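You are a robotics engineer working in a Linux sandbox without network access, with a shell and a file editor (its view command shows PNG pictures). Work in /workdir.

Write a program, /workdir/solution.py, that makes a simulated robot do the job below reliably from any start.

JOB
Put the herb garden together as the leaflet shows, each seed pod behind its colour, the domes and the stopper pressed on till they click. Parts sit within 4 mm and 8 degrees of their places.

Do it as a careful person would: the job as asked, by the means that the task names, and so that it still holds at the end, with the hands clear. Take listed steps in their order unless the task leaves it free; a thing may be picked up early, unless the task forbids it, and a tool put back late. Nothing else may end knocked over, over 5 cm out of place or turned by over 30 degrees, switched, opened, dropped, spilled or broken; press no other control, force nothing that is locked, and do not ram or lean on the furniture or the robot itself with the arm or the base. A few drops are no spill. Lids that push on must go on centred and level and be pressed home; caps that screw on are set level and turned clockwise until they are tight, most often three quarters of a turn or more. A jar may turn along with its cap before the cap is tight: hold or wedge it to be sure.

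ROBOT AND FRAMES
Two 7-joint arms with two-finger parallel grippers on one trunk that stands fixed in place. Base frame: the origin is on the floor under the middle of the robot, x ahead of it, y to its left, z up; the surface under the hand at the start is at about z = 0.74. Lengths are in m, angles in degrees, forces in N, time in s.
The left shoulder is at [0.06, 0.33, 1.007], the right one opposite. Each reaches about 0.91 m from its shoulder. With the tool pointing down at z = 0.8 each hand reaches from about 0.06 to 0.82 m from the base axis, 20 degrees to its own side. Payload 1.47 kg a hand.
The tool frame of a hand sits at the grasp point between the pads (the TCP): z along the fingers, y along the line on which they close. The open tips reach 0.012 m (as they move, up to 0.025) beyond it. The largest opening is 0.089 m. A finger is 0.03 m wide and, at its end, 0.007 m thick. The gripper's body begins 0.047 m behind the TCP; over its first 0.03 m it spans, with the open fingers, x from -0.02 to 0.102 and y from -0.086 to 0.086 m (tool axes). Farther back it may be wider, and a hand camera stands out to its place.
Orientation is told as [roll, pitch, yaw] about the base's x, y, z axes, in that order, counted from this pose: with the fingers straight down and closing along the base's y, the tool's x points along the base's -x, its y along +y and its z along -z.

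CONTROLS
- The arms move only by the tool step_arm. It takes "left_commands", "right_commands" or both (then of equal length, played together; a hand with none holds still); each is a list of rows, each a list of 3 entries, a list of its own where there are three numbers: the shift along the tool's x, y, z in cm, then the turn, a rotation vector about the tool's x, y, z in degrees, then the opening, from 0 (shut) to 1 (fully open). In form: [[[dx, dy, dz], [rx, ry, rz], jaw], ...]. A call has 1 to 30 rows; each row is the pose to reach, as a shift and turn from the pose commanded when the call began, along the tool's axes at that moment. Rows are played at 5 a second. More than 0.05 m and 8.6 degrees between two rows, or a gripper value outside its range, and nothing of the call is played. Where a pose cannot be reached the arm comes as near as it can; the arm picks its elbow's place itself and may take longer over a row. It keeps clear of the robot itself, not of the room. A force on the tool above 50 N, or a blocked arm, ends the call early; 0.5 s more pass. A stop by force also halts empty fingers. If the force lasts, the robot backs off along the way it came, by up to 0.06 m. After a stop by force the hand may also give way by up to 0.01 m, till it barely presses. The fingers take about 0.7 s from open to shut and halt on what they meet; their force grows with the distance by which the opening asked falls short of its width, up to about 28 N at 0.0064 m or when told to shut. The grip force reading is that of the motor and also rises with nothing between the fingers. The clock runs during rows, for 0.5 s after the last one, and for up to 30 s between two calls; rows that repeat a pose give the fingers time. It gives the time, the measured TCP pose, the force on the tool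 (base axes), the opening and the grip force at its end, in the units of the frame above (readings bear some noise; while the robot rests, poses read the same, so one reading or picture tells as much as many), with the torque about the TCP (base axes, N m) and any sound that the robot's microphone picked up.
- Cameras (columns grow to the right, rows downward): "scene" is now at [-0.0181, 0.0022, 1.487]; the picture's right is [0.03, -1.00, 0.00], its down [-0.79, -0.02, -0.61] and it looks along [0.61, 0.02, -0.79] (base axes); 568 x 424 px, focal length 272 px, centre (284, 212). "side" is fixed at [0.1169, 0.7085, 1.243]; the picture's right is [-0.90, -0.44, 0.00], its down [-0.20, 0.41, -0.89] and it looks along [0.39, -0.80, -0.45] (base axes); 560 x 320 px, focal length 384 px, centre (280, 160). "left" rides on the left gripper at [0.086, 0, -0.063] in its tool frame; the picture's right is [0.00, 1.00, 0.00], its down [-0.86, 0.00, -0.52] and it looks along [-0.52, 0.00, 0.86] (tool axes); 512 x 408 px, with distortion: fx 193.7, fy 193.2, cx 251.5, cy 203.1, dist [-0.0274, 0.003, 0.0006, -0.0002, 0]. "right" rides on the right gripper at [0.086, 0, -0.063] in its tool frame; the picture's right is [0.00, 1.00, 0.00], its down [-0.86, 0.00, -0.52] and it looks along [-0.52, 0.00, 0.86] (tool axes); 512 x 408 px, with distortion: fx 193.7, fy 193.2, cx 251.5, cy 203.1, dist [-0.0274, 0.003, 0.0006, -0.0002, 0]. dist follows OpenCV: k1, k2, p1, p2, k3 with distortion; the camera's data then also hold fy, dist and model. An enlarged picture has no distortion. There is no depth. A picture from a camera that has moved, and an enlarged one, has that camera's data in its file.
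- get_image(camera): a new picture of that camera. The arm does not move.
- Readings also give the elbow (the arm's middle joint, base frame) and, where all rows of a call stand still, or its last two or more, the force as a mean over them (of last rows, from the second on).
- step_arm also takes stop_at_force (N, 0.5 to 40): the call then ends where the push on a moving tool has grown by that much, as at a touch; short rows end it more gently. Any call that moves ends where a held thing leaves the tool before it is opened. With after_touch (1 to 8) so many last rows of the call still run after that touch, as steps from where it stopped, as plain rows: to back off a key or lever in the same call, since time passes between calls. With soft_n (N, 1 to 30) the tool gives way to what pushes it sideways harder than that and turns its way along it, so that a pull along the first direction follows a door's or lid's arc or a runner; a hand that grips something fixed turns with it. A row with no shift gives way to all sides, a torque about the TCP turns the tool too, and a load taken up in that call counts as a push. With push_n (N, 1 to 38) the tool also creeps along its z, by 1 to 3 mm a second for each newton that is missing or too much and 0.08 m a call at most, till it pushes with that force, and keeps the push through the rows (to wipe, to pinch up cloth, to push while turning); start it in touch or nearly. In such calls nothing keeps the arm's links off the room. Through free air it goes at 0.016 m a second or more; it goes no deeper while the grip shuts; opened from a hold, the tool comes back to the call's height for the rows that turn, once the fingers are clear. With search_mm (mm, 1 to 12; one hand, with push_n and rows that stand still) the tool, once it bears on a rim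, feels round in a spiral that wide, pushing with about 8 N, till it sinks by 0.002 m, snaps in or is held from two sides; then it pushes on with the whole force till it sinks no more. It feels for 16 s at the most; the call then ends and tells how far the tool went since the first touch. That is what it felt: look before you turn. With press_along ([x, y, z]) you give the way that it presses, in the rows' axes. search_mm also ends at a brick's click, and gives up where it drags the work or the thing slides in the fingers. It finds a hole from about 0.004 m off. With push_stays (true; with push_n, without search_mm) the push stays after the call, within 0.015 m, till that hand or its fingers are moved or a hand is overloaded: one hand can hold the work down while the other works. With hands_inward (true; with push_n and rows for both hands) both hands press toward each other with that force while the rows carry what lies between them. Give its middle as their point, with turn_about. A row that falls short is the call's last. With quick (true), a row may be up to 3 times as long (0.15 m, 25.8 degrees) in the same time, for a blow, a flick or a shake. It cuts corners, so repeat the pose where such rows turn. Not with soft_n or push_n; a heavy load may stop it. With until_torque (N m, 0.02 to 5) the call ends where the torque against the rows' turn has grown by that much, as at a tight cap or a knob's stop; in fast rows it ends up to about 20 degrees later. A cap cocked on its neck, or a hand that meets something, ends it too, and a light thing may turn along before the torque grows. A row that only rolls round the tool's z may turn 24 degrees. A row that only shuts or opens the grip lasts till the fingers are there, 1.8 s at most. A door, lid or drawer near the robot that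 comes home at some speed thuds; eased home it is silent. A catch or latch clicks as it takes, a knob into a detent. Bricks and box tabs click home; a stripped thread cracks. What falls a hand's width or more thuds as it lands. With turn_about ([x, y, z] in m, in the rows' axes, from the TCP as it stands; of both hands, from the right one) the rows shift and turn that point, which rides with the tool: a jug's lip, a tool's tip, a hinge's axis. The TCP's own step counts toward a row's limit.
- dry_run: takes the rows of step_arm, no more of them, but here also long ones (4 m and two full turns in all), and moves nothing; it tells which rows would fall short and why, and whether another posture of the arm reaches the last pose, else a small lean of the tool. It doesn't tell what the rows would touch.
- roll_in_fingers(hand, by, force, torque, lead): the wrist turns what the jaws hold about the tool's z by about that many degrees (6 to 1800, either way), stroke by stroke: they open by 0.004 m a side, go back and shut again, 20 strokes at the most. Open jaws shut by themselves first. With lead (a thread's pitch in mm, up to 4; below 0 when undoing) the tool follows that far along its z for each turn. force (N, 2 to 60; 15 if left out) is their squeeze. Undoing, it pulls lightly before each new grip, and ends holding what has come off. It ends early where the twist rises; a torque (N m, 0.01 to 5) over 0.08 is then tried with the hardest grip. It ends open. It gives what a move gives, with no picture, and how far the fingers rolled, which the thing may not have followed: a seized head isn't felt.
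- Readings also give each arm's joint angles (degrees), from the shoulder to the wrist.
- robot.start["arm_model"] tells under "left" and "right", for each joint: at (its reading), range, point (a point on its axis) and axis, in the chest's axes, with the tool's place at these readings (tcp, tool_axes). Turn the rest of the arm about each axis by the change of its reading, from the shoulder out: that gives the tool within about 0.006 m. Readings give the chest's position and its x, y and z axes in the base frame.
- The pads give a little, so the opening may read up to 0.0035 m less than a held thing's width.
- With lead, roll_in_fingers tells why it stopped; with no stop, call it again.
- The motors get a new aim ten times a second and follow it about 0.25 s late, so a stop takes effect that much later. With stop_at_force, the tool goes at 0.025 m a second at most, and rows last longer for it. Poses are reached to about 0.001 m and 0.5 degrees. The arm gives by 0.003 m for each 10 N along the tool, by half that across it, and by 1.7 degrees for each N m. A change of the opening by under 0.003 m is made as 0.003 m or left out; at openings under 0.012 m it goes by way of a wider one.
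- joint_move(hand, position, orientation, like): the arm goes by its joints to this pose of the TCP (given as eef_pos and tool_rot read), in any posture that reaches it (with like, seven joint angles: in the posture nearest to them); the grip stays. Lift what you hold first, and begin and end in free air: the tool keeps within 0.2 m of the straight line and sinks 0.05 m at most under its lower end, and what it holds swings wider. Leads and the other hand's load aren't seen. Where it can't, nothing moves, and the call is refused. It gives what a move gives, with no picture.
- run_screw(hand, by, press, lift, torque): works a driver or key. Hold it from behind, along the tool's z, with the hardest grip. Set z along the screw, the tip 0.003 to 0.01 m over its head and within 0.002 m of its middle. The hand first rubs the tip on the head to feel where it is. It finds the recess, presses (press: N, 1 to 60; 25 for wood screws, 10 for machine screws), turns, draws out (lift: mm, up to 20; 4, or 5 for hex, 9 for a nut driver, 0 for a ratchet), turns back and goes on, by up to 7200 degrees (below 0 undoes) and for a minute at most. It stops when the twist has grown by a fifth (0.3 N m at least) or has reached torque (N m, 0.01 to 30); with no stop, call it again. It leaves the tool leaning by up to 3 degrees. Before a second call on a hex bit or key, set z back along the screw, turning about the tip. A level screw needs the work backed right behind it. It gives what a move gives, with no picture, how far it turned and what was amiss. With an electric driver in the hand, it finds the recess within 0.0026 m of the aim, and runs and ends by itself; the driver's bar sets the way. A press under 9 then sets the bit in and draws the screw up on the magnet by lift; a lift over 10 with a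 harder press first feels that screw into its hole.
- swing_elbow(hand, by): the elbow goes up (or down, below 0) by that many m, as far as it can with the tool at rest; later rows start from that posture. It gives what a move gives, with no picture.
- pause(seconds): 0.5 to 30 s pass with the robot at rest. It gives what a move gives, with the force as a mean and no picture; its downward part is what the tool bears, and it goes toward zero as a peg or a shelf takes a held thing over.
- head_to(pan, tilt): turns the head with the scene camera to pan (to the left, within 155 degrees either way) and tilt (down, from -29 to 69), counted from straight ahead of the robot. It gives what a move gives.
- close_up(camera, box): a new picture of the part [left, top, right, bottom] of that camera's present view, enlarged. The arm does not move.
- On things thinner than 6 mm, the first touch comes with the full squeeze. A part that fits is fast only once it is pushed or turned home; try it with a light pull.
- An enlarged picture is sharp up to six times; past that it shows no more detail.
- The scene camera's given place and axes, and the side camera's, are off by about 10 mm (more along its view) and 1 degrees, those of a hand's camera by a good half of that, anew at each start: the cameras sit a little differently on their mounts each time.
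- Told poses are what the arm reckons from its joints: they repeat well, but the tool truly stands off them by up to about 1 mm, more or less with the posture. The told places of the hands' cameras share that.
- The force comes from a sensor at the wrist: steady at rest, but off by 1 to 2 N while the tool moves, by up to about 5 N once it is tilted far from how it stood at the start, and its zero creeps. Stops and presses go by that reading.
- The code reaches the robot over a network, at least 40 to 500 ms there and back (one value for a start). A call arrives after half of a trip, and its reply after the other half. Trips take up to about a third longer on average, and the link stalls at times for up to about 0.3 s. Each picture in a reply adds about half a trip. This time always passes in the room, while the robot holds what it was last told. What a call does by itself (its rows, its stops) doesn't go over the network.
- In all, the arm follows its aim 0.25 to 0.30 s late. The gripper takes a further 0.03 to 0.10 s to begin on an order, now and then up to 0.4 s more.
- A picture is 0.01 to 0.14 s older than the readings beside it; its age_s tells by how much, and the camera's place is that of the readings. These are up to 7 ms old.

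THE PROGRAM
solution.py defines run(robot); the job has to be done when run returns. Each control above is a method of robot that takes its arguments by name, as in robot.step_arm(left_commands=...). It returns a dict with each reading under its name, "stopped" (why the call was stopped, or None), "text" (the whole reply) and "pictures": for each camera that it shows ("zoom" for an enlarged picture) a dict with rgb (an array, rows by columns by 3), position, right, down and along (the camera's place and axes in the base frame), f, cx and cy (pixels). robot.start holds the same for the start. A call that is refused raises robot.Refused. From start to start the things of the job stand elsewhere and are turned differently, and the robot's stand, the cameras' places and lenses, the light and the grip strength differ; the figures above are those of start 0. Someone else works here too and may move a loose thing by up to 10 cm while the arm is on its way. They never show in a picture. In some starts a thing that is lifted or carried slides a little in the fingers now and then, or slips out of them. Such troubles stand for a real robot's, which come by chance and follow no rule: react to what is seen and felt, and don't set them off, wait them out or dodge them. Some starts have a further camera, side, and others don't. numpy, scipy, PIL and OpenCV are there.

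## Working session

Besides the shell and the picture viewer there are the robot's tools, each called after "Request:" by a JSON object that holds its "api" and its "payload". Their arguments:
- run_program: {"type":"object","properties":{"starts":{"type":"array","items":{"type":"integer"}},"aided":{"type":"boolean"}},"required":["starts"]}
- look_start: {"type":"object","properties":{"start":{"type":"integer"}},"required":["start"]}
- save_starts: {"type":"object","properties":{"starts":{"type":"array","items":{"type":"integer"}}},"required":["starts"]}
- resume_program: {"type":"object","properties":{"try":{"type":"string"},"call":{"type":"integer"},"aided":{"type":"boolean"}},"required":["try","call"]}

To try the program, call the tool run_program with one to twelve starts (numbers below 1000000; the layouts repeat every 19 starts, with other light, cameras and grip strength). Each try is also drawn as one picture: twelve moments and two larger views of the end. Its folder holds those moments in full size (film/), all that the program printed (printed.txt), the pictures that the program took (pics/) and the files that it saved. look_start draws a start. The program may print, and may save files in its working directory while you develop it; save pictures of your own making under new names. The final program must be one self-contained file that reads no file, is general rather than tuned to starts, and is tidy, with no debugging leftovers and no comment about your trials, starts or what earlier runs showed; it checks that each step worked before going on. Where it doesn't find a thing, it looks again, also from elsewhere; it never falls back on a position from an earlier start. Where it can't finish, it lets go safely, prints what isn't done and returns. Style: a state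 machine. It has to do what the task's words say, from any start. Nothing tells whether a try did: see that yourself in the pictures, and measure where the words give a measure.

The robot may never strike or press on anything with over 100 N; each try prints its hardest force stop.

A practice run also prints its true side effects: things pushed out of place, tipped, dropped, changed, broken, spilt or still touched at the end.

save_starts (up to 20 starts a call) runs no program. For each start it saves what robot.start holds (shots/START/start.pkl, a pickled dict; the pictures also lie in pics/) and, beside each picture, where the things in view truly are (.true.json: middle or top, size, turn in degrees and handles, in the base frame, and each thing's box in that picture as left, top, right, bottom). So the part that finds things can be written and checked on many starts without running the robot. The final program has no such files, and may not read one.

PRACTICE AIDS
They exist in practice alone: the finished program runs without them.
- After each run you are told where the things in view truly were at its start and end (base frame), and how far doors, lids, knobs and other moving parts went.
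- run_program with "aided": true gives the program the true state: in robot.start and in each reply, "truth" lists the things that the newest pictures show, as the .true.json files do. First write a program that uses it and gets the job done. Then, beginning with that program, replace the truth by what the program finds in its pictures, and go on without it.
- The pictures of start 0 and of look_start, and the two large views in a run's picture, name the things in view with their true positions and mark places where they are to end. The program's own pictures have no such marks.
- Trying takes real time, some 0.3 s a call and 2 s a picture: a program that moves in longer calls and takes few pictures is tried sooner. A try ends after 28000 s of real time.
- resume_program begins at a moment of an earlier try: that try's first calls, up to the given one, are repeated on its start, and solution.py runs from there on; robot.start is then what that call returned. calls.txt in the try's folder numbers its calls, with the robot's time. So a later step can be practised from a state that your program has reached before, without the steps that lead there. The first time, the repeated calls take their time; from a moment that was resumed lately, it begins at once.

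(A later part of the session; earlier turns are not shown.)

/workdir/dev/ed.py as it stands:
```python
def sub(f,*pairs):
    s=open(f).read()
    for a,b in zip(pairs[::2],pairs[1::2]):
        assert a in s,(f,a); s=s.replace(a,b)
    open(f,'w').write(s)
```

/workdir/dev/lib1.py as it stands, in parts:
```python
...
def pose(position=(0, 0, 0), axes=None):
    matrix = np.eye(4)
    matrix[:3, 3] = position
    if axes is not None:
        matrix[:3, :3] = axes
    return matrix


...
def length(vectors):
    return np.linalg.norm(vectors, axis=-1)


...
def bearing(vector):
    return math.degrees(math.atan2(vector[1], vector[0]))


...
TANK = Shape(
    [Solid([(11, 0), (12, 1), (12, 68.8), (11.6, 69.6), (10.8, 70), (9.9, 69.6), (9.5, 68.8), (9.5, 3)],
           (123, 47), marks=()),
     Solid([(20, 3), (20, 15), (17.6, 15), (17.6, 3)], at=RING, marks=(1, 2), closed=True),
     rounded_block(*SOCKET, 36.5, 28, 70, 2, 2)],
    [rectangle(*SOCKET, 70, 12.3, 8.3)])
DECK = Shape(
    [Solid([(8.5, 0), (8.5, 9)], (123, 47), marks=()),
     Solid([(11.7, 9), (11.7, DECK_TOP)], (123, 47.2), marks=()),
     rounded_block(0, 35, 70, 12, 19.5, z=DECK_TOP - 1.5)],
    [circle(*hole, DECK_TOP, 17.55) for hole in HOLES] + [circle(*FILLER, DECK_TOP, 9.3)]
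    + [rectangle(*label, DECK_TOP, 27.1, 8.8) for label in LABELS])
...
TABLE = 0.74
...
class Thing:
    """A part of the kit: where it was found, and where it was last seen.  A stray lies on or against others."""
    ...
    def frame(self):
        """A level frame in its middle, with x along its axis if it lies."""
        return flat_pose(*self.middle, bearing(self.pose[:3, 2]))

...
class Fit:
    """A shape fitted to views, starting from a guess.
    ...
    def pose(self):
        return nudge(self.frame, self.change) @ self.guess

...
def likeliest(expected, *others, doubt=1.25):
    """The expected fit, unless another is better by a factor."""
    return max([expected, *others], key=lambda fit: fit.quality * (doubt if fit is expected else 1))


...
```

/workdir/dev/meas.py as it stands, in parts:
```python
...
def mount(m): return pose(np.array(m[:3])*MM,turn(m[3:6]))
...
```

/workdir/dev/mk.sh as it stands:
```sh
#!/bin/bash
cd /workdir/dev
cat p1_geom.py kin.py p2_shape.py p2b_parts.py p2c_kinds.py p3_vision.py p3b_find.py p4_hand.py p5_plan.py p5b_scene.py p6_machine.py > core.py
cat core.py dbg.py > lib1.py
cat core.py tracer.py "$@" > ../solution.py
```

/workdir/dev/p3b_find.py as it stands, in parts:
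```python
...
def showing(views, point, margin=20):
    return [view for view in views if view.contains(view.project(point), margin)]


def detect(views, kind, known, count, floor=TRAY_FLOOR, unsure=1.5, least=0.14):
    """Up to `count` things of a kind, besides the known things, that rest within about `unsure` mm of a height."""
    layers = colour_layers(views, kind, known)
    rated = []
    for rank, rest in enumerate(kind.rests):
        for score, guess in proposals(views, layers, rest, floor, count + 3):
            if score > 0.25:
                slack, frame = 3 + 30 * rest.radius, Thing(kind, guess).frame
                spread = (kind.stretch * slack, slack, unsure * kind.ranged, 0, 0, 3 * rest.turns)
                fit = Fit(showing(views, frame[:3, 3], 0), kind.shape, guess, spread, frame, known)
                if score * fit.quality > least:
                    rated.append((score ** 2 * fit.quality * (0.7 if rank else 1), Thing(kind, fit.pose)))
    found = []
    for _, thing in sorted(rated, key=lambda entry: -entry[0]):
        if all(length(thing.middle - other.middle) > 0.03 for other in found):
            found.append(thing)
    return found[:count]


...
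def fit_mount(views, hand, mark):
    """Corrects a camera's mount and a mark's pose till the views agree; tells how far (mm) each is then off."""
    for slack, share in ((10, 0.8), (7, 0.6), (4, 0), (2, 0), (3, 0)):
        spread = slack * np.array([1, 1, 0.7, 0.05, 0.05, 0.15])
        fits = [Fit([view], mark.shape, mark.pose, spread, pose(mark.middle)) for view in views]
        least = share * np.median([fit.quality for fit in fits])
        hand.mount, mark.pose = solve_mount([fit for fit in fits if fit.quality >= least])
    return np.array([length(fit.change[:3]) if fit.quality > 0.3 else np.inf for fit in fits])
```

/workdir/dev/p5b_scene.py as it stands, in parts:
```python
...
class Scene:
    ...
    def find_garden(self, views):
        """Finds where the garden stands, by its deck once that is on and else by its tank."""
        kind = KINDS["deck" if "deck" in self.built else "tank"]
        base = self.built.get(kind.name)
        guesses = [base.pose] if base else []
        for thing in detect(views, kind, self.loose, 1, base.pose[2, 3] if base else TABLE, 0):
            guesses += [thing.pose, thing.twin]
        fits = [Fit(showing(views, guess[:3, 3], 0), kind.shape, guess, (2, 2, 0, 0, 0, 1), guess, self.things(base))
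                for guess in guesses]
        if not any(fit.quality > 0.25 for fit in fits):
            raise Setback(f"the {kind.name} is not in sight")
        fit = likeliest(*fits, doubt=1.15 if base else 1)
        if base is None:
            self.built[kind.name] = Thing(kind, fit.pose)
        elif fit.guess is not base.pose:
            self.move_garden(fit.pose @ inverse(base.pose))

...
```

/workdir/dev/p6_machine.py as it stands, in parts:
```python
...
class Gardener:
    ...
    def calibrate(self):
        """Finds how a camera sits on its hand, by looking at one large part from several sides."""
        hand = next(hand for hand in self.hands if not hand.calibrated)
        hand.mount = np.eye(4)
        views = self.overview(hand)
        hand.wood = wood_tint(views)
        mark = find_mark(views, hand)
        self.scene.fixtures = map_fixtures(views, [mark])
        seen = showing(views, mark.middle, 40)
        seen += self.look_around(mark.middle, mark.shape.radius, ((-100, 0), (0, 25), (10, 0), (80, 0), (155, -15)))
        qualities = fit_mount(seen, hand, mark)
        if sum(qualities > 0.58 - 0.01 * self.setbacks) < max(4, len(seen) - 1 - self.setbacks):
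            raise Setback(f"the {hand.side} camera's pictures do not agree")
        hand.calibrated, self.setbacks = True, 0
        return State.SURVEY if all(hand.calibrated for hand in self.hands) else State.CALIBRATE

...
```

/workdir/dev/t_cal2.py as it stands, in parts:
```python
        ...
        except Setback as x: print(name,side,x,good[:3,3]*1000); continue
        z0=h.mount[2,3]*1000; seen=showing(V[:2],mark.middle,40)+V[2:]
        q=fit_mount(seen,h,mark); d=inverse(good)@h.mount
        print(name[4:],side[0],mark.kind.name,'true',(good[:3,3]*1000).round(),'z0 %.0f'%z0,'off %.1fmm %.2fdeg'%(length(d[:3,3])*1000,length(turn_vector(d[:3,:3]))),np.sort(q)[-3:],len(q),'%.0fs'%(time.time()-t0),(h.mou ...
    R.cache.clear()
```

View /tmp/m.png

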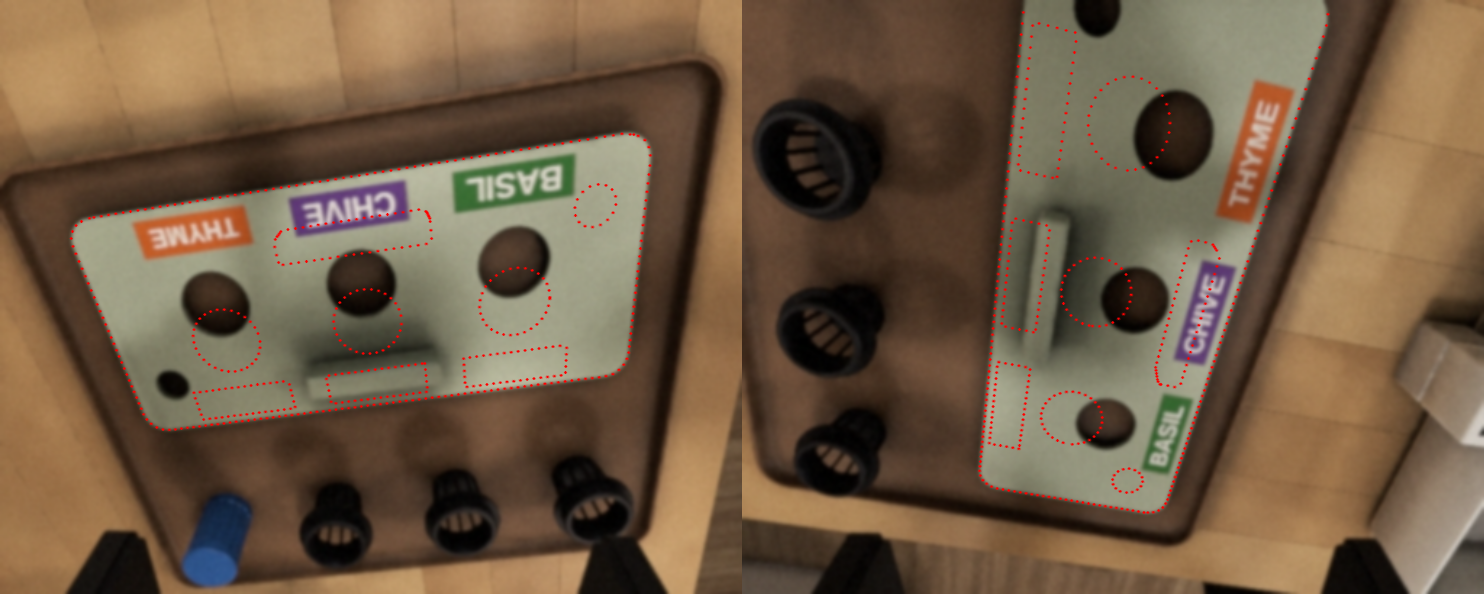

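```bash
cd /workdir/dev; python - <<'E'
from ed import sub
sub('p3b_find.py','''                fit = Fit(showing(views, frame[:3, 3], 0), kind.shape, guess, spread, frame, known)
''','''                guesses = [guess, Thing(kind, guess).twin] if kind.shape in (TANK, DECK) else [guess]
                fit = likeliest(*[Fit(showing(views, frame[:3, 3], 0), kind.shape, one, spread, frame, known)
                                  for one in guesses], doubt=1)
''','length(fit.change[:3]) if fit.quality > 0.3','length(fit.change[:2]) if fit.quality > 0.3')
sub('p5b_scene.py','''        for thing in detect(views, kind, self.loose, 1, base.pose[2, 3] if base else TABLE, 0):
            guesses += [thing.pose, thing.twin]
''','''        guesses += [thing.pose for thing in detect(views, kind, self.loose, 1, base.pose[2, 3] if base else TABLE, 0)]
''')
sub('p6_machine.py','''        qualities = fit_mount(seen, hand, mark)
        if sum(qualities > 0.58 - 0.01 * self.setbacks) < max(4, len(seen) - 1 - self.setbacks):
''','''        if sum(fit_mount(seen, hand, mark) < 1.5) < max(4, len(seen) - 2 - self.setbacks):
''')
sub('t_cal2.py',"z0=h.mount[2,3]*1000;","z0=h.mount[2,3]*1000; yaw=bearing(mark.pose[:3,0]);","'z0 %.0f'%z0,","'z0 %.0f yaw %.0f'%(z0,yaw),")
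E
./mk.sh; python t_cal2.py 2.2 1 040_start{108,109,111,112} 036_start{49,51} 039_start10{0,1,2} > /tmp/a.txt & python t_cal2.py 2.2 2 040_start{113,114,115} 039_start10{3,4,5,6,7} 038_start78 > /tmp/b.txt; wait; cat /tmp/a.txt /tmp/b.txt | cut -c6-110
```

```text
108 l deck true [ 5. 12.  9.] z0 11 yaw 1 off 0.0mm 0.01deg [0.21 0.24 0.29] 7 8s 
108 r lamp true [-14.  15.  18.] z0 18 yaw -176 off 0.0mm 0.02deg [0.31 0.53 0.89] 7 6s 
109 l deck true [-18.  -4. -23.] z0 -27 yaw 2 off 0.0mm 0.00deg [0.25 0.26 0.36] 7 8s 
109 r lamp true [-11.  -4.   0.] z0 2 yaw 177 off 0.0mm 0.01deg [0.56 1.2  1.99] 7 6s 
111 l deck true [-22. -15.  -3.] z0 -2 yaw 2 off 0.0mm 0.01deg [0.17 0.19 0.22] 7 9s 
111 r lamp true [17. -9. -6.] z0 -6 yaw 179 off 0.1mm 0.02deg [0.33 1.53 2.07] 7 7s 
112 l deck true [ -6. -20.   4.] z0 3 yaw -2 off 0.4mm 0.05deg [0.21 0.23 0.24] 7 8s 
112 r lamp true [ -2. -23.  -5.] z0 -5 yaw 179 off 0.1mm 0.03deg [0.29 1.34 1.34] 7 7s 
49 l deck true [10. 15. 11.] z0 13 yaw 1 off 0.0mm 0.00deg [0.23 0.25 0.25] 7 10s 
49 r lamp true [ 11. -14.  23.] z0 25 yaw -180 off 0.2mm 0.03deg [0.5  1.81 2.16] 7 6s 
51 l deck true [  1.   5. -33.] z0 -30 yaw -0 off 0.0mm 0.01deg [0.24 0.24 0.3 ] 7 8s 
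51 r lamp true [  3.   9. -40.] z0 -41 yaw -178 off 0.2mm 0.02deg [0.34 0.47 0.84] 7 8s 
100 l deck true [-10.  10.   7.] z0 5 yaw -1 off 0.0mm 0.01deg [0.16 0.19 0.24] 7 11s 
100 r lamp true [-1. -5. 19.] z0 21 yaw 179 off 0.1mm 0.01deg [0.31 1.73 1.87] 7 8s 
101 l deck true [ 17.  13. -24.] z0 -23 yaw 1 off 0.0mm 0.01deg [0.16 0.28 0.99] 7 11s 
101 r lamp true [ 9.  3. -2.] z0 -6 yaw 179 off 0.1mm 0.02deg [0.36 0.37 0.47] 7 7s 
102 l deck true [ -2.   0. -42.] z0 -44 yaw -4 off 0.0mm 0.00deg [0.15 0.2  0.32] 7 11s 
102 r lamp true [-1.  8. 29.] z0 30 yaw 179 off 0.0mm 0.02deg [0.63 1.28 1.83] 7 8s 
113 l deck true [ 2. -4. -7.] z0 2 yaw 1 off 0.0mm 0.00deg [0.23 0.38 0.53] 7 8s 
113 r lamp true [-6. 14. 10.] z0 17 yaw 180 off 0.1mm 0.02deg [0.31 1.17 1.51] 7 6s 
114 l deck true [ -7. -17.  19.] z0 15 yaw 2 off 0.0mm 0.01deg [0.22 0.25 0.35] 7 8s 
114 r lamp true [  3. -18.  33.] z0 31 yaw -180 off 0.1mm 0.02deg [0.51 0.64 0.85] 7 6s 
115 l deck true [-7.  6. 30.] z0 28 yaw 1 off 0.0mm 0.00deg [0.25 0.31 0.51] 7 11s 
115 r lamp true [14.  2. 37.] z0 34 yaw -174 off 0.0mm 0.01deg [0.5  0.69 1.  ] 7 9s 
103 l deck true [ -2.  10. -26.] z0 -25 yaw 4 off 0.0mm 0.01deg [0.13 0.16 0.23] 7 8s 
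103 r lamp true [ -9. -13. -14.] z0 -13 yaw -170 off 0.0mm 0.01deg [0.42 0.49 1.09] 7 8s 
104 l deck true [-16.  10.  18.] z0 23 yaw 1 off 0.0mm 0.00deg [0.21 0.22 0.27] 7 8s 
104 r lamp true [ 1. 10. 47.] z0 46 yaw -180 off 0.2mm 0.08deg [0.49 1.13 1.44] 7 6s 
105 l deck true [12. -4. -7.] z0 -11 yaw -5 off 0.0mm 0.00deg [0.21 0.25 0.48] 7 8s 
105 r lamp true [-12. -19.  19.] z0 15 yaw -179 off 0.1mm 0.02deg [0.36 0.49 1.12] 7 7s 
106 l deck true [-8.  5. -2.] z0 1 yaw 4 off 0.0mm 0.00deg [0.22 0.25 0.26] 7 10s 
106 r lamp true [  7.   9. -12.] z0 -1 yaw -180 off 0.0mm 0.03deg [0.32 1.55 1.85] 7 8s 
107 l deck true [-11.  -2. -26.] z0 -30 yaw 2 off 0.0mm 0.00deg [0.19 0.23 0.24] 7 10s 
107 r lamp true [ 21. -10.   5.] z0 7 yaw 180 off 0.1mm 0.02deg [0.47 0.78 1.02] 7 7s 
78 l deck true [ -6.  -9. -18.] z0 -17 yaw -4 off 0.0mm 0.01deg [0.22 0.27 0.27] 7 11s 
78 r lamp true [ 4.  9. 13.] z0 10 yaw 179 off 0.1mm 0.02deg [0.44 1.18 1.44] 7 8s 
```

```bash
cd /workdir; ls; wc -l dev/core.py solution.py
```

```text
__pycache__
dev
ov.py
ov.txt
pics
runs
shots
solution.py
start0
  1756 dev/core.py
  1847 solution.py
  3603 total
```

```bash
cd /workdir/dev; ls; cat mk.sh; sed -n 1,330p core.py
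```

```text
M.pkl
arm0.py
base0.py
c1.py
core.py
data.py
dbg.py
dbg1.py
drops.py
e1.py
e10.py
e11.py
e12.py
e13.py
e14.py
e15.py
e16.py
e17.py
e18.py
e19.py
e2.py
e20.py
e21.py
e22.py
e23.py
e24.py
e25.py
e26.py
e27.py
e28.py
e29.py
e3.py
e30.py
e31.py
e32.py
e33.py
e4.py
e5.py
e6.py
e7.py
e8.py
e9.py
ed.py
g1.py
kin.py
lib0.py
lib1.py
m1.py
m2.py
m3.py
m4.py
m5.py
m6.py
m7.py
m8.py
meas.py
meas2.py
mk.sh
mont.py
p1_geom.py
p2_shape.py
p2b_parts.py
p2c_kinds.py
p3_vision.py
p3b_find.py
p4_hand.py
p5_plan.py
p5b_scene.py
p6_machine.py
r1.py
r2.py
r3.py
r4.py
r5.py
r6.py
r7.py
resume.py
rp.py
t.py
t1.py
t_cal.py
t_cal2.py
t_det.py
t_det2.py
t_find.py
t_garden.py
t_lab.py
t_lab2.py
t_mask.py
t_plan.py
t_pods.py
t_post.py
t_post2.py
t_r32.py
t_reach.py
t_reach14.py
t_reach14b.py
t_route.py
t_stray.py
t_stray_view.py
t_terr.py
tracer.py
truth0.pkl
vw0.py
x1.py
x2.py
x_flange.py
x_gather.py
x_inject.py
#!/bin/bash
cd /workdir/dev
cat p1_geom.py kin.py p2_shape.py p2b_parts.py p2c_kinds.py p3_vision.py p3b_find.py p4_hand.py p5_plan.py p5b_scene.py p6_machine.py > core.py
cat core.py dbg.py > lib1.py
cat core.py tracer.py "$@" > ../solution.py
import contextlib
import enum
import functools
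import itertools
import math

import cv2
import numpy as np
from scipy import ndimage, optimize, spatial
from scipy.spatial.transform import Rotation

# ----------------------------------------------------------------------------------------------
# Geometry.  Poses are 4 x 4 matrices; lengths are in metres and angles in degrees.
# ----------------------------------------------------------------------------------------------

MM = 0.001
UP = np.array([0.0, 0.0, 1.0])


def pose(position=(0, 0, 0), axes=None):
    matrix = np.eye(4)
    matrix[:3, 3] = position
    if axes is not None:
        matrix[:3, :3] = axes
    return matrix


def turn(vector):
    """Rotation matrix of a rotation vector in degrees."""
    return Rotation.from_rotvec(np.asarray(vector, float), degrees=True).as_matrix()


def turn_vector(axes):
    return Rotation.from_matrix(axes).as_rotvec(degrees=True)


def flat_pose(x, y, z, yaw=0.0):
    return pose((x, y, z), turn((0, 0, yaw)))


def about(point, vector):
    """The motion that turns round a point by a rotation vector."""
    return pose(point, turn(vector)) @ pose(-point)


def inverse(matrix):
    axes = matrix[:3, :3].T
    return pose(-axes @ matrix[:3, 3], axes)


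def shifted(matrix, offset):
    return pose(matrix[:3, 3] + offset, matrix[:3, :3])


def raised(matrix, height):
    return shifted(matrix, height * UP)


def apply(matrix, points):
    return np.asarray(points) @ matrix[:3, :3].T + matrix[:3, 3]


def spread_out(points, poses):
    """Points of a frame as they stand for each of many poses of it."""
    return points @ poses[:, :3, :3].transpose(0, 2, 1) + poses[:, None, :3, 3]


def length(vectors):
    return np.linalg.norm(vectors, axis=-1)


def unit(vectors):
    return vectors / (length(vectors)[..., None] + 1e-12)


def wrap(angle):
    return (angle + 180.0) % 360.0 - 180.0


def bearing(vector):
    return math.degrees(math.atan2(vector[1], vector[0]))


def angle_between(a, b):
    return math.degrees(math.acos(np.clip(unit(a) @ unit(b), -1, 1)))


def disc(radius):
    return cv2.getStructuringElement(cv2.MORPH_ELLIPSE, (2 * radius + 1,) * 2)


def tool_axes(heading, lean=0.0):
    """Tool pointing down with its camera toward `heading`, the fingers swung that way by `lean`."""
    return turn((0, 0, heading)) @ turn((0, -lean, 0)) @ np.diag([1.0, -1.0, -1.0])


class Kinematics:
    """Forward and inverse kinematics of one arm, for many poses at once."""

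    STRAIGHT_ELBOW = 23.0
    STIFFNESS = np.array([0, 0, 0.02, 0, 0.005, 0, 0.05])
    EASY = np.array([0, 0, 0, 0, 0, 0, 145])

    def __init__(self, model, chest):
        self.zero = np.array(model["at"])
        self.low, self.high = np.array(model["range"]).T
        self.points = apply(chest, model["point"])
        self.axes = unit(np.array(model["axis"]) @ chest[:3, :3].T)
        tool = Rotation.from_matrix(np.array(model["tool_axes"]).T).as_matrix()
        self.tool = chest @ pose(model["tcp"], tool)
        self.shoulder = self.points[0]

    def forward(self, joints):
        """Tool poses, and the points and axes of the joints, for rows of joint angles."""
        count = len(joints)
        axes, shift = np.tile(np.eye(3), (count, 1, 1)), np.zeros((count, 3))
        points, directions = [], []
        for point, axis, angles in zip(self.points, self.axes, (joints - self.zero).T):
            points.append(axes @ point + shift)
            directions.append(axes @ axis)
            axes = axes @ turn(angles[:, None] * axis)
            shift = points[-1] - axes @ point
        tools = np.tile(np.eye(4), (count, 1, 1))
        tools[:, :3, :3], tools[:, :3, 3] = axes, shift
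        return tools @ self.tool, np.stack(points, 1), np.stack(directions, 1)

    def inverse(self, targets, seed=None):
        """Joint angles for tool poses, and how much room (up to 1) each leaves the arm.

        The posture is the nearest to `seed`, or else has the elbow up unless the wrist needs its help.
        """
        targets = np.asarray(targets)
        spin = self.axes[0, 2]
        wrist = targets[:, :3, 3] - 0.25 * targets[:, :3, 2] - self.shoulder
        swing = np.degrees(np.arctan2(wrist[:, 1], wrist[:, 0]))
        heading = np.degrees(np.arctan2(targets[:, 0, 1], -targets[:, 1, 1]))
        joints = np.tile([0.0, 15.0, 0.0, 95.0, 0.0, 70.0, 0.0], (len(targets), 1))
        joints[:, 0], joints[:, 6] = spin * swing, spin * wrap(swing - heading)
        if seed is not None:
            joints[:] = seed
        for round_ in range(36):
            tools, points, directions = self.forward(joints)
            twist = turn_vector(targets[:, :3, :3] @ tools[:, :3, :3].transpose(0, 2, 1))
            error = np.hstack([targets[:, :3, 3] - tools[:, :3, 3], 0.3 * np.radians(twist)])
            lever = np.cross(directions, tools[:, None, :3, 3] - points)
            jacobian = np.concatenate([lever, 0.3 * directions], 2)
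            strain = np.radians(joints - np.clip(joints, -self.EASY, self.EASY))
            pull = self.STIFFNESS * 0.8 ** round_ * (strain != 0) * (seed is None)
            normal = jacobian @ jacobian.transpose(0, 2, 1) + (pull[:, None] + 1e-4) * np.eye(7)
            drive = jacobian @ error[..., None] - (pull * strain)[..., None]
            step = np.degrees(np.linalg.solve(normal, drive)[..., 0])
            joints += step / np.maximum(1, np.abs(step).max(1, keepdims=True) / 20)
            joints[:, 3] = np.maximum(joints[:, 3], self.STRAIGHT_ELBOW + 5)
        room = np.minimum.reduce([
            (np.minimum(joints - self.low, self.high - joints).min(1) - 6) / 30,
            (joints[:, 3] - self.STRAIGHT_ELBOW - 18) / 35,
            (110 - np.abs(joints[:, 4])) / 70])
        return joints, np.where(length(error) < 0.002, np.minimum(room, 1.0), -1.0)
# ----------------------------------------------------------------------------------------------
# Shapes and views
# ----------------------------------------------------------------------------------------------


class Solid:
    """A profile of (offset, height) points swept round a rectangle; all sizes in millimetres.

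    With no rectangle the solid is a turned body.  `marks` tells which of the profile's corners
    show as an edge wherever they are in sight; the others show only as part of the outline.
    """

    def __init__(self, profile, half=(0, 0), at=(0, 0), marks=None, closed=False):
        offset, height = np.array(profile, float).T
        steps = 10 if half == (0, 0) else 4 if offset.max() > 3 else 1
        ring, outward = [], []
        for quarter, sign in enumerate([(1, 1), (-1, 1), (-1, -1), (1, -1)]):
            for angle in (quarter + np.arange(steps + (half != (0, 0))) / steps) * math.pi / 2:
                ring.append(np.multiply(sign, half) + at)
                outward.append((math.cos(angle), math.sin(angle)))
        plan = np.array(ring) + offset[:, None, None] * np.array(outward)
        self.grid = MM * np.dstack([plan, np.repeat(height[:, None], len(ring), 1)])
        self.marks = range(len(profile)) if marks is None else marks
        self.closed = closed


class Shape:
    """The faces and edges of a set of solids, and of lines printed on or cut into them.

    A `clear` shape is seen through; up to the height `dark_foot` it does not have its main colour.
    """

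    def __init__(self, solids, lines=(), clear=False, dark_foot=0):
        self.clear, self.dark_foot = clear, dark_foot * MM
        triangles, edges = [], []
        for solid in solids:
            grid = solid.grid
            if solid.closed:
                rings = np.concatenate([grid, grid[:1]])
            else:
                ends = grid[[0, -1]].mean(1, keepdims=True).repeat(grid.shape[1], 1)
                rings = np.concatenate([ends[:1], grid, ends[1:]])
            a, d = rings[:-1], rings[1:]
            b, c = np.roll(a, -1, 1), np.roll(d, -1, 1)
            normal = unit(np.cross(c - a, d - b))
            triangles += [np.stack(corners, 2).reshape(-1, 3, 3) for corners in ((a, b, c), (a, c, d))]
            for index, ring in enumerate(grid):
                below = index - 1 if solid.closed else index
                marked = np.full((len(ring), 1), index in solid.marks)
                edges.append(np.hstack([ring, np.roll(ring, -1, 0), normal[below], normal[below + 1], marked]))
            sides = slice(None) if solid.closed else slice(1, -1)
            upright = [a[sides], d[sides], normal[sides], np.roll(normal[sides], 1, 1)]
            edges.append(np.dstack(upright + [np.zeros(a[sides].shape[:2])]).reshape(-1, 13))
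        for line in lines:
            up = np.tile(UP, (len(line), 1))
            edges.append(np.hstack([line, np.roll(line, -1, 0), up, up, np.ones((len(line), 1))]))
        self.triangles = np.concatenate(triangles)
        first, second = (self.triangles[:, k] - self.triangles[:, 0] for k in (1, 2))
        self.triangles = self.triangles[length(np.cross(first, second)) > 1e-10]
        self.edges = np.concatenate(edges)
        self.corners = np.unique(self.triangles.reshape(-1, 3).round(5), axis=0)
        self.middle = (self.corners.min(0) + self.corners.max(0)) / 2
        self.radius = length(self.corners - self.middle).max()

    def outline(self, eye, spacing):
        """Points and tangents along the edges that face an eye, in the shape's own frame."""
        start, end, one, other = (self.edges[:, k:k + 3] for k in (0, 3, 6, 9))
        facing = [((eye - start) * normal).sum(1) > 0 for normal in (one, other)]
        marked = (self.edges[:, 12] > 0) & (facing[0] | facing[1] | self.clear)
        shown = marked | (facing[0] != facing[1])
        start, span = start[shown], (end - start)[shown]
        total = np.concatenate([[0], np.cumsum(length(span))])
        at = np.arange(spacing / 2, total[-1], spacing)
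        index = np.searchsorted(total, at) - 1
        tangents = unit(span[index])
        return start[index] + tangents * (at - total[index])[:, None], tangents


def hidden(points, triangles, slack=0.7 * MM):
    """Which points lie behind any of the triangles, all given in a camera's frame."""
    a, b, c = triangles[:, 0], triangles[:, 1], triangles[:, 2]
    normal = np.cross(b - a, c - a)
    front = (normal * a).sum(1) < 0
    a, b, c, normal = a[front], b[front], c[front], normal[front]
    inside = np.ones((len(points), len(a)), bool)
    for first, second in ((a, b), (b, c), (c, a)):
        inside &= points @ np.cross(first, second).T < 0
    share = (normal * a).sum(1) / np.minimum(points @ normal.T, -1e-18)
    return (inside & ((1 - share) * length(points)[:, None] > slack)).any(1)


def circle(x, y, z, radius):
    angles = np.linspace(0, 2 * math.pi, 40, endpoint=False)
    return MM * np.stack([x + radius * np.cos(angles), y + radius * np.sin(angles), z + 0 * angles], 1)


def rectangle(x, y, z, half_x, half_y):
    return MM * np.array([(x + a * half_x, y + b * half_y, z) for a, b in ((1, 1), (-1, 1), (-1, -1), (1, -1))])


def block(x, y, z, size_x, size_y, size_z, bevel=0.6, marks=(1,)):
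    """A box standing at height z, with slightly rounded upright edges."""
    return Solid([(bevel, z), (bevel, z + size_z)], (size_x / 2 - bevel, size_y / 2 - bevel), (x, y), marks)


# ----------------------------------------------------------------------------------------------
# The kit and the gripper (millimetres).  A part's origin is the middle of its foot as it stands
# in the finished garden, with x along the tank and y toward the tank's socket.
# ----------------------------------------------------------------------------------------------

FULL_OPENING = 0.0889


def tip_reach(opening):
    """How far the finger tips stand beyond the TCP; the fingers swing on links as they close."""
    aside = 0.0355 - (FULL_OPENING - opening) / 2
    return 0.0129 - 0.042 + math.sqrt(0.055 ** 2 - aside ** 2)


def finger_boxes(opening):
    """The two fingers as boxes (x, y, z, sizes) in the tool's frame."""
    tip, half = tip_reach(opening) / MM, opening / MM / 2
    pieces = [(0, 37, 0, 7, 30), (20, 40, 0, 12, 22), (36, 52, 0, 22, 28), (48, 90, 3, 41, 34)]
    return [(0, side * (half + (inner + outer) / 2), tip - top, wide, outer - inner, top - low)
            for side in (1, -1) for low, top, inner, outer, wide in pieces]


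@functools.lru_cache(maxsize=64)
def finger_shape(opening):
    """The fingers as they hide things from the hand's camera, a little oversize."""
    return Shape([block(x, y, z - 1, a + 2, b + 1.5, c + 2) for x, y, z, a, b, c in finger_boxes(opening)])


def rounded_block(x, y, size_x, size_y, size_z, bevel=1.5, corner=1.5, z=0):
    edge = [(corner - bevel, 0), (corner - 0.3 * bevel, 0.3 * bevel), (corner, bevel)]
    profile = [(r, z + h) for r, h in edge] + [(r, z + size_z - h) for r, h in edge[::-1]]
    return Solid(profile, (size_x / 2 - corner, size_y / 2 - corner), (x, y), ())


RING, SOCKET, FILLER = (-37.5, 22.5), (0, 73), (112, 31)
HOLES = [(-75, -10), (0, -10), (75, -10)]
LABELS = [(x, -46) for x, _ in HOLES]
HERBS = ("basil", "chive", "thyme")
DECK_TOP = 13

TANK = Shape(
    [Solid([(11, 0), (12, 1), (12, 68.8), (11.6, 69.6), (10.8, 70), (9.9, 69.6), (9.5, 68.8), (9.5, 3)],
           (123, 47), marks=()),
     Solid([(20, 3), (20, 15), (17.6, 15), (17.6, 3)], at=RING, marks=(1, 2), closed=True),
     rounded_block(*SOCKET, 36.5, 28, 70, 2, 2)],
    [rectangle(*SOCKET, 70, 12.3, 8.3)])
DECK = Shape(
    [Solid([(8.5, 0), (8.5, 9)], (123, 47), marks=()),
     Solid([(11.7, 9), (11.7, DECK_TOP)], (123, 47.2), marks=()),
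     rounded_block(0, 35, 70, 12, 19.5, z=DECK_TOP - 1.5)],
    [circle(*hole, DECK_TOP, 17.55) for hole in HOLES] + [circle(*FILLER, DECK_TOP, 9.3)]
    + [rectangle(*label, DECK_TOP, 27.1, 8.8) for label in LABELS])
FILTER = Shape([Solid([(14.6, 0), (16.1, 1.5), (16.1, 50.5), (14.6, 52)])])
BASKET = Shape([Solid([(14.2, 0), (17.2, 33), (22.5, 33), (22.5, 36), (19.2, 36), (19.2, 44), (16.2, 44),
                       (16.2, 33), (12, 2)], marks=(3, 4, 5, 6))])
POD = Shape([Solid([(11.3, 0), (14.1, 22), (14.1, 55.5), (13.6, 56)], marks=(1, 3))], [circle(0, 0, 56, 5)],
            dark_foot=22)
DOME = Shape([Solid([(20.4, 0), (22.2, 0), (21.5, 30.1), (15, 32.3), (7.5, 33.6), (0.5, 34)], marks=(0, 1, 2))],
             [circle(0, 0, 29, 19.75)], clear=True)
STOPPER = Shape([Solid([(8.5, 0), (9, 8), (12.5, 8), (12.5, 20.1), (11, 21.6)], marks=(2, 3, 4))])
POST = Shape([block(0, 0, 0.8, 23.4, 16, 188.4, 0.8, (0, 1))])     # its edges are rounded
LAMP = Shape([rounded_block(0, 0, 36, 27, 34, 1.4, 1.4), rounded_block(0, -32, 27.7, 42, 12.4, 1.2, z=0.55),
              rounded_block(0, -77.5, 200.5, 53.8, 14, 3.5, 6.1, z=0.65)])


TABLE = 0.74
TRAY_FLOOR = TABLE + 4 * MM
```

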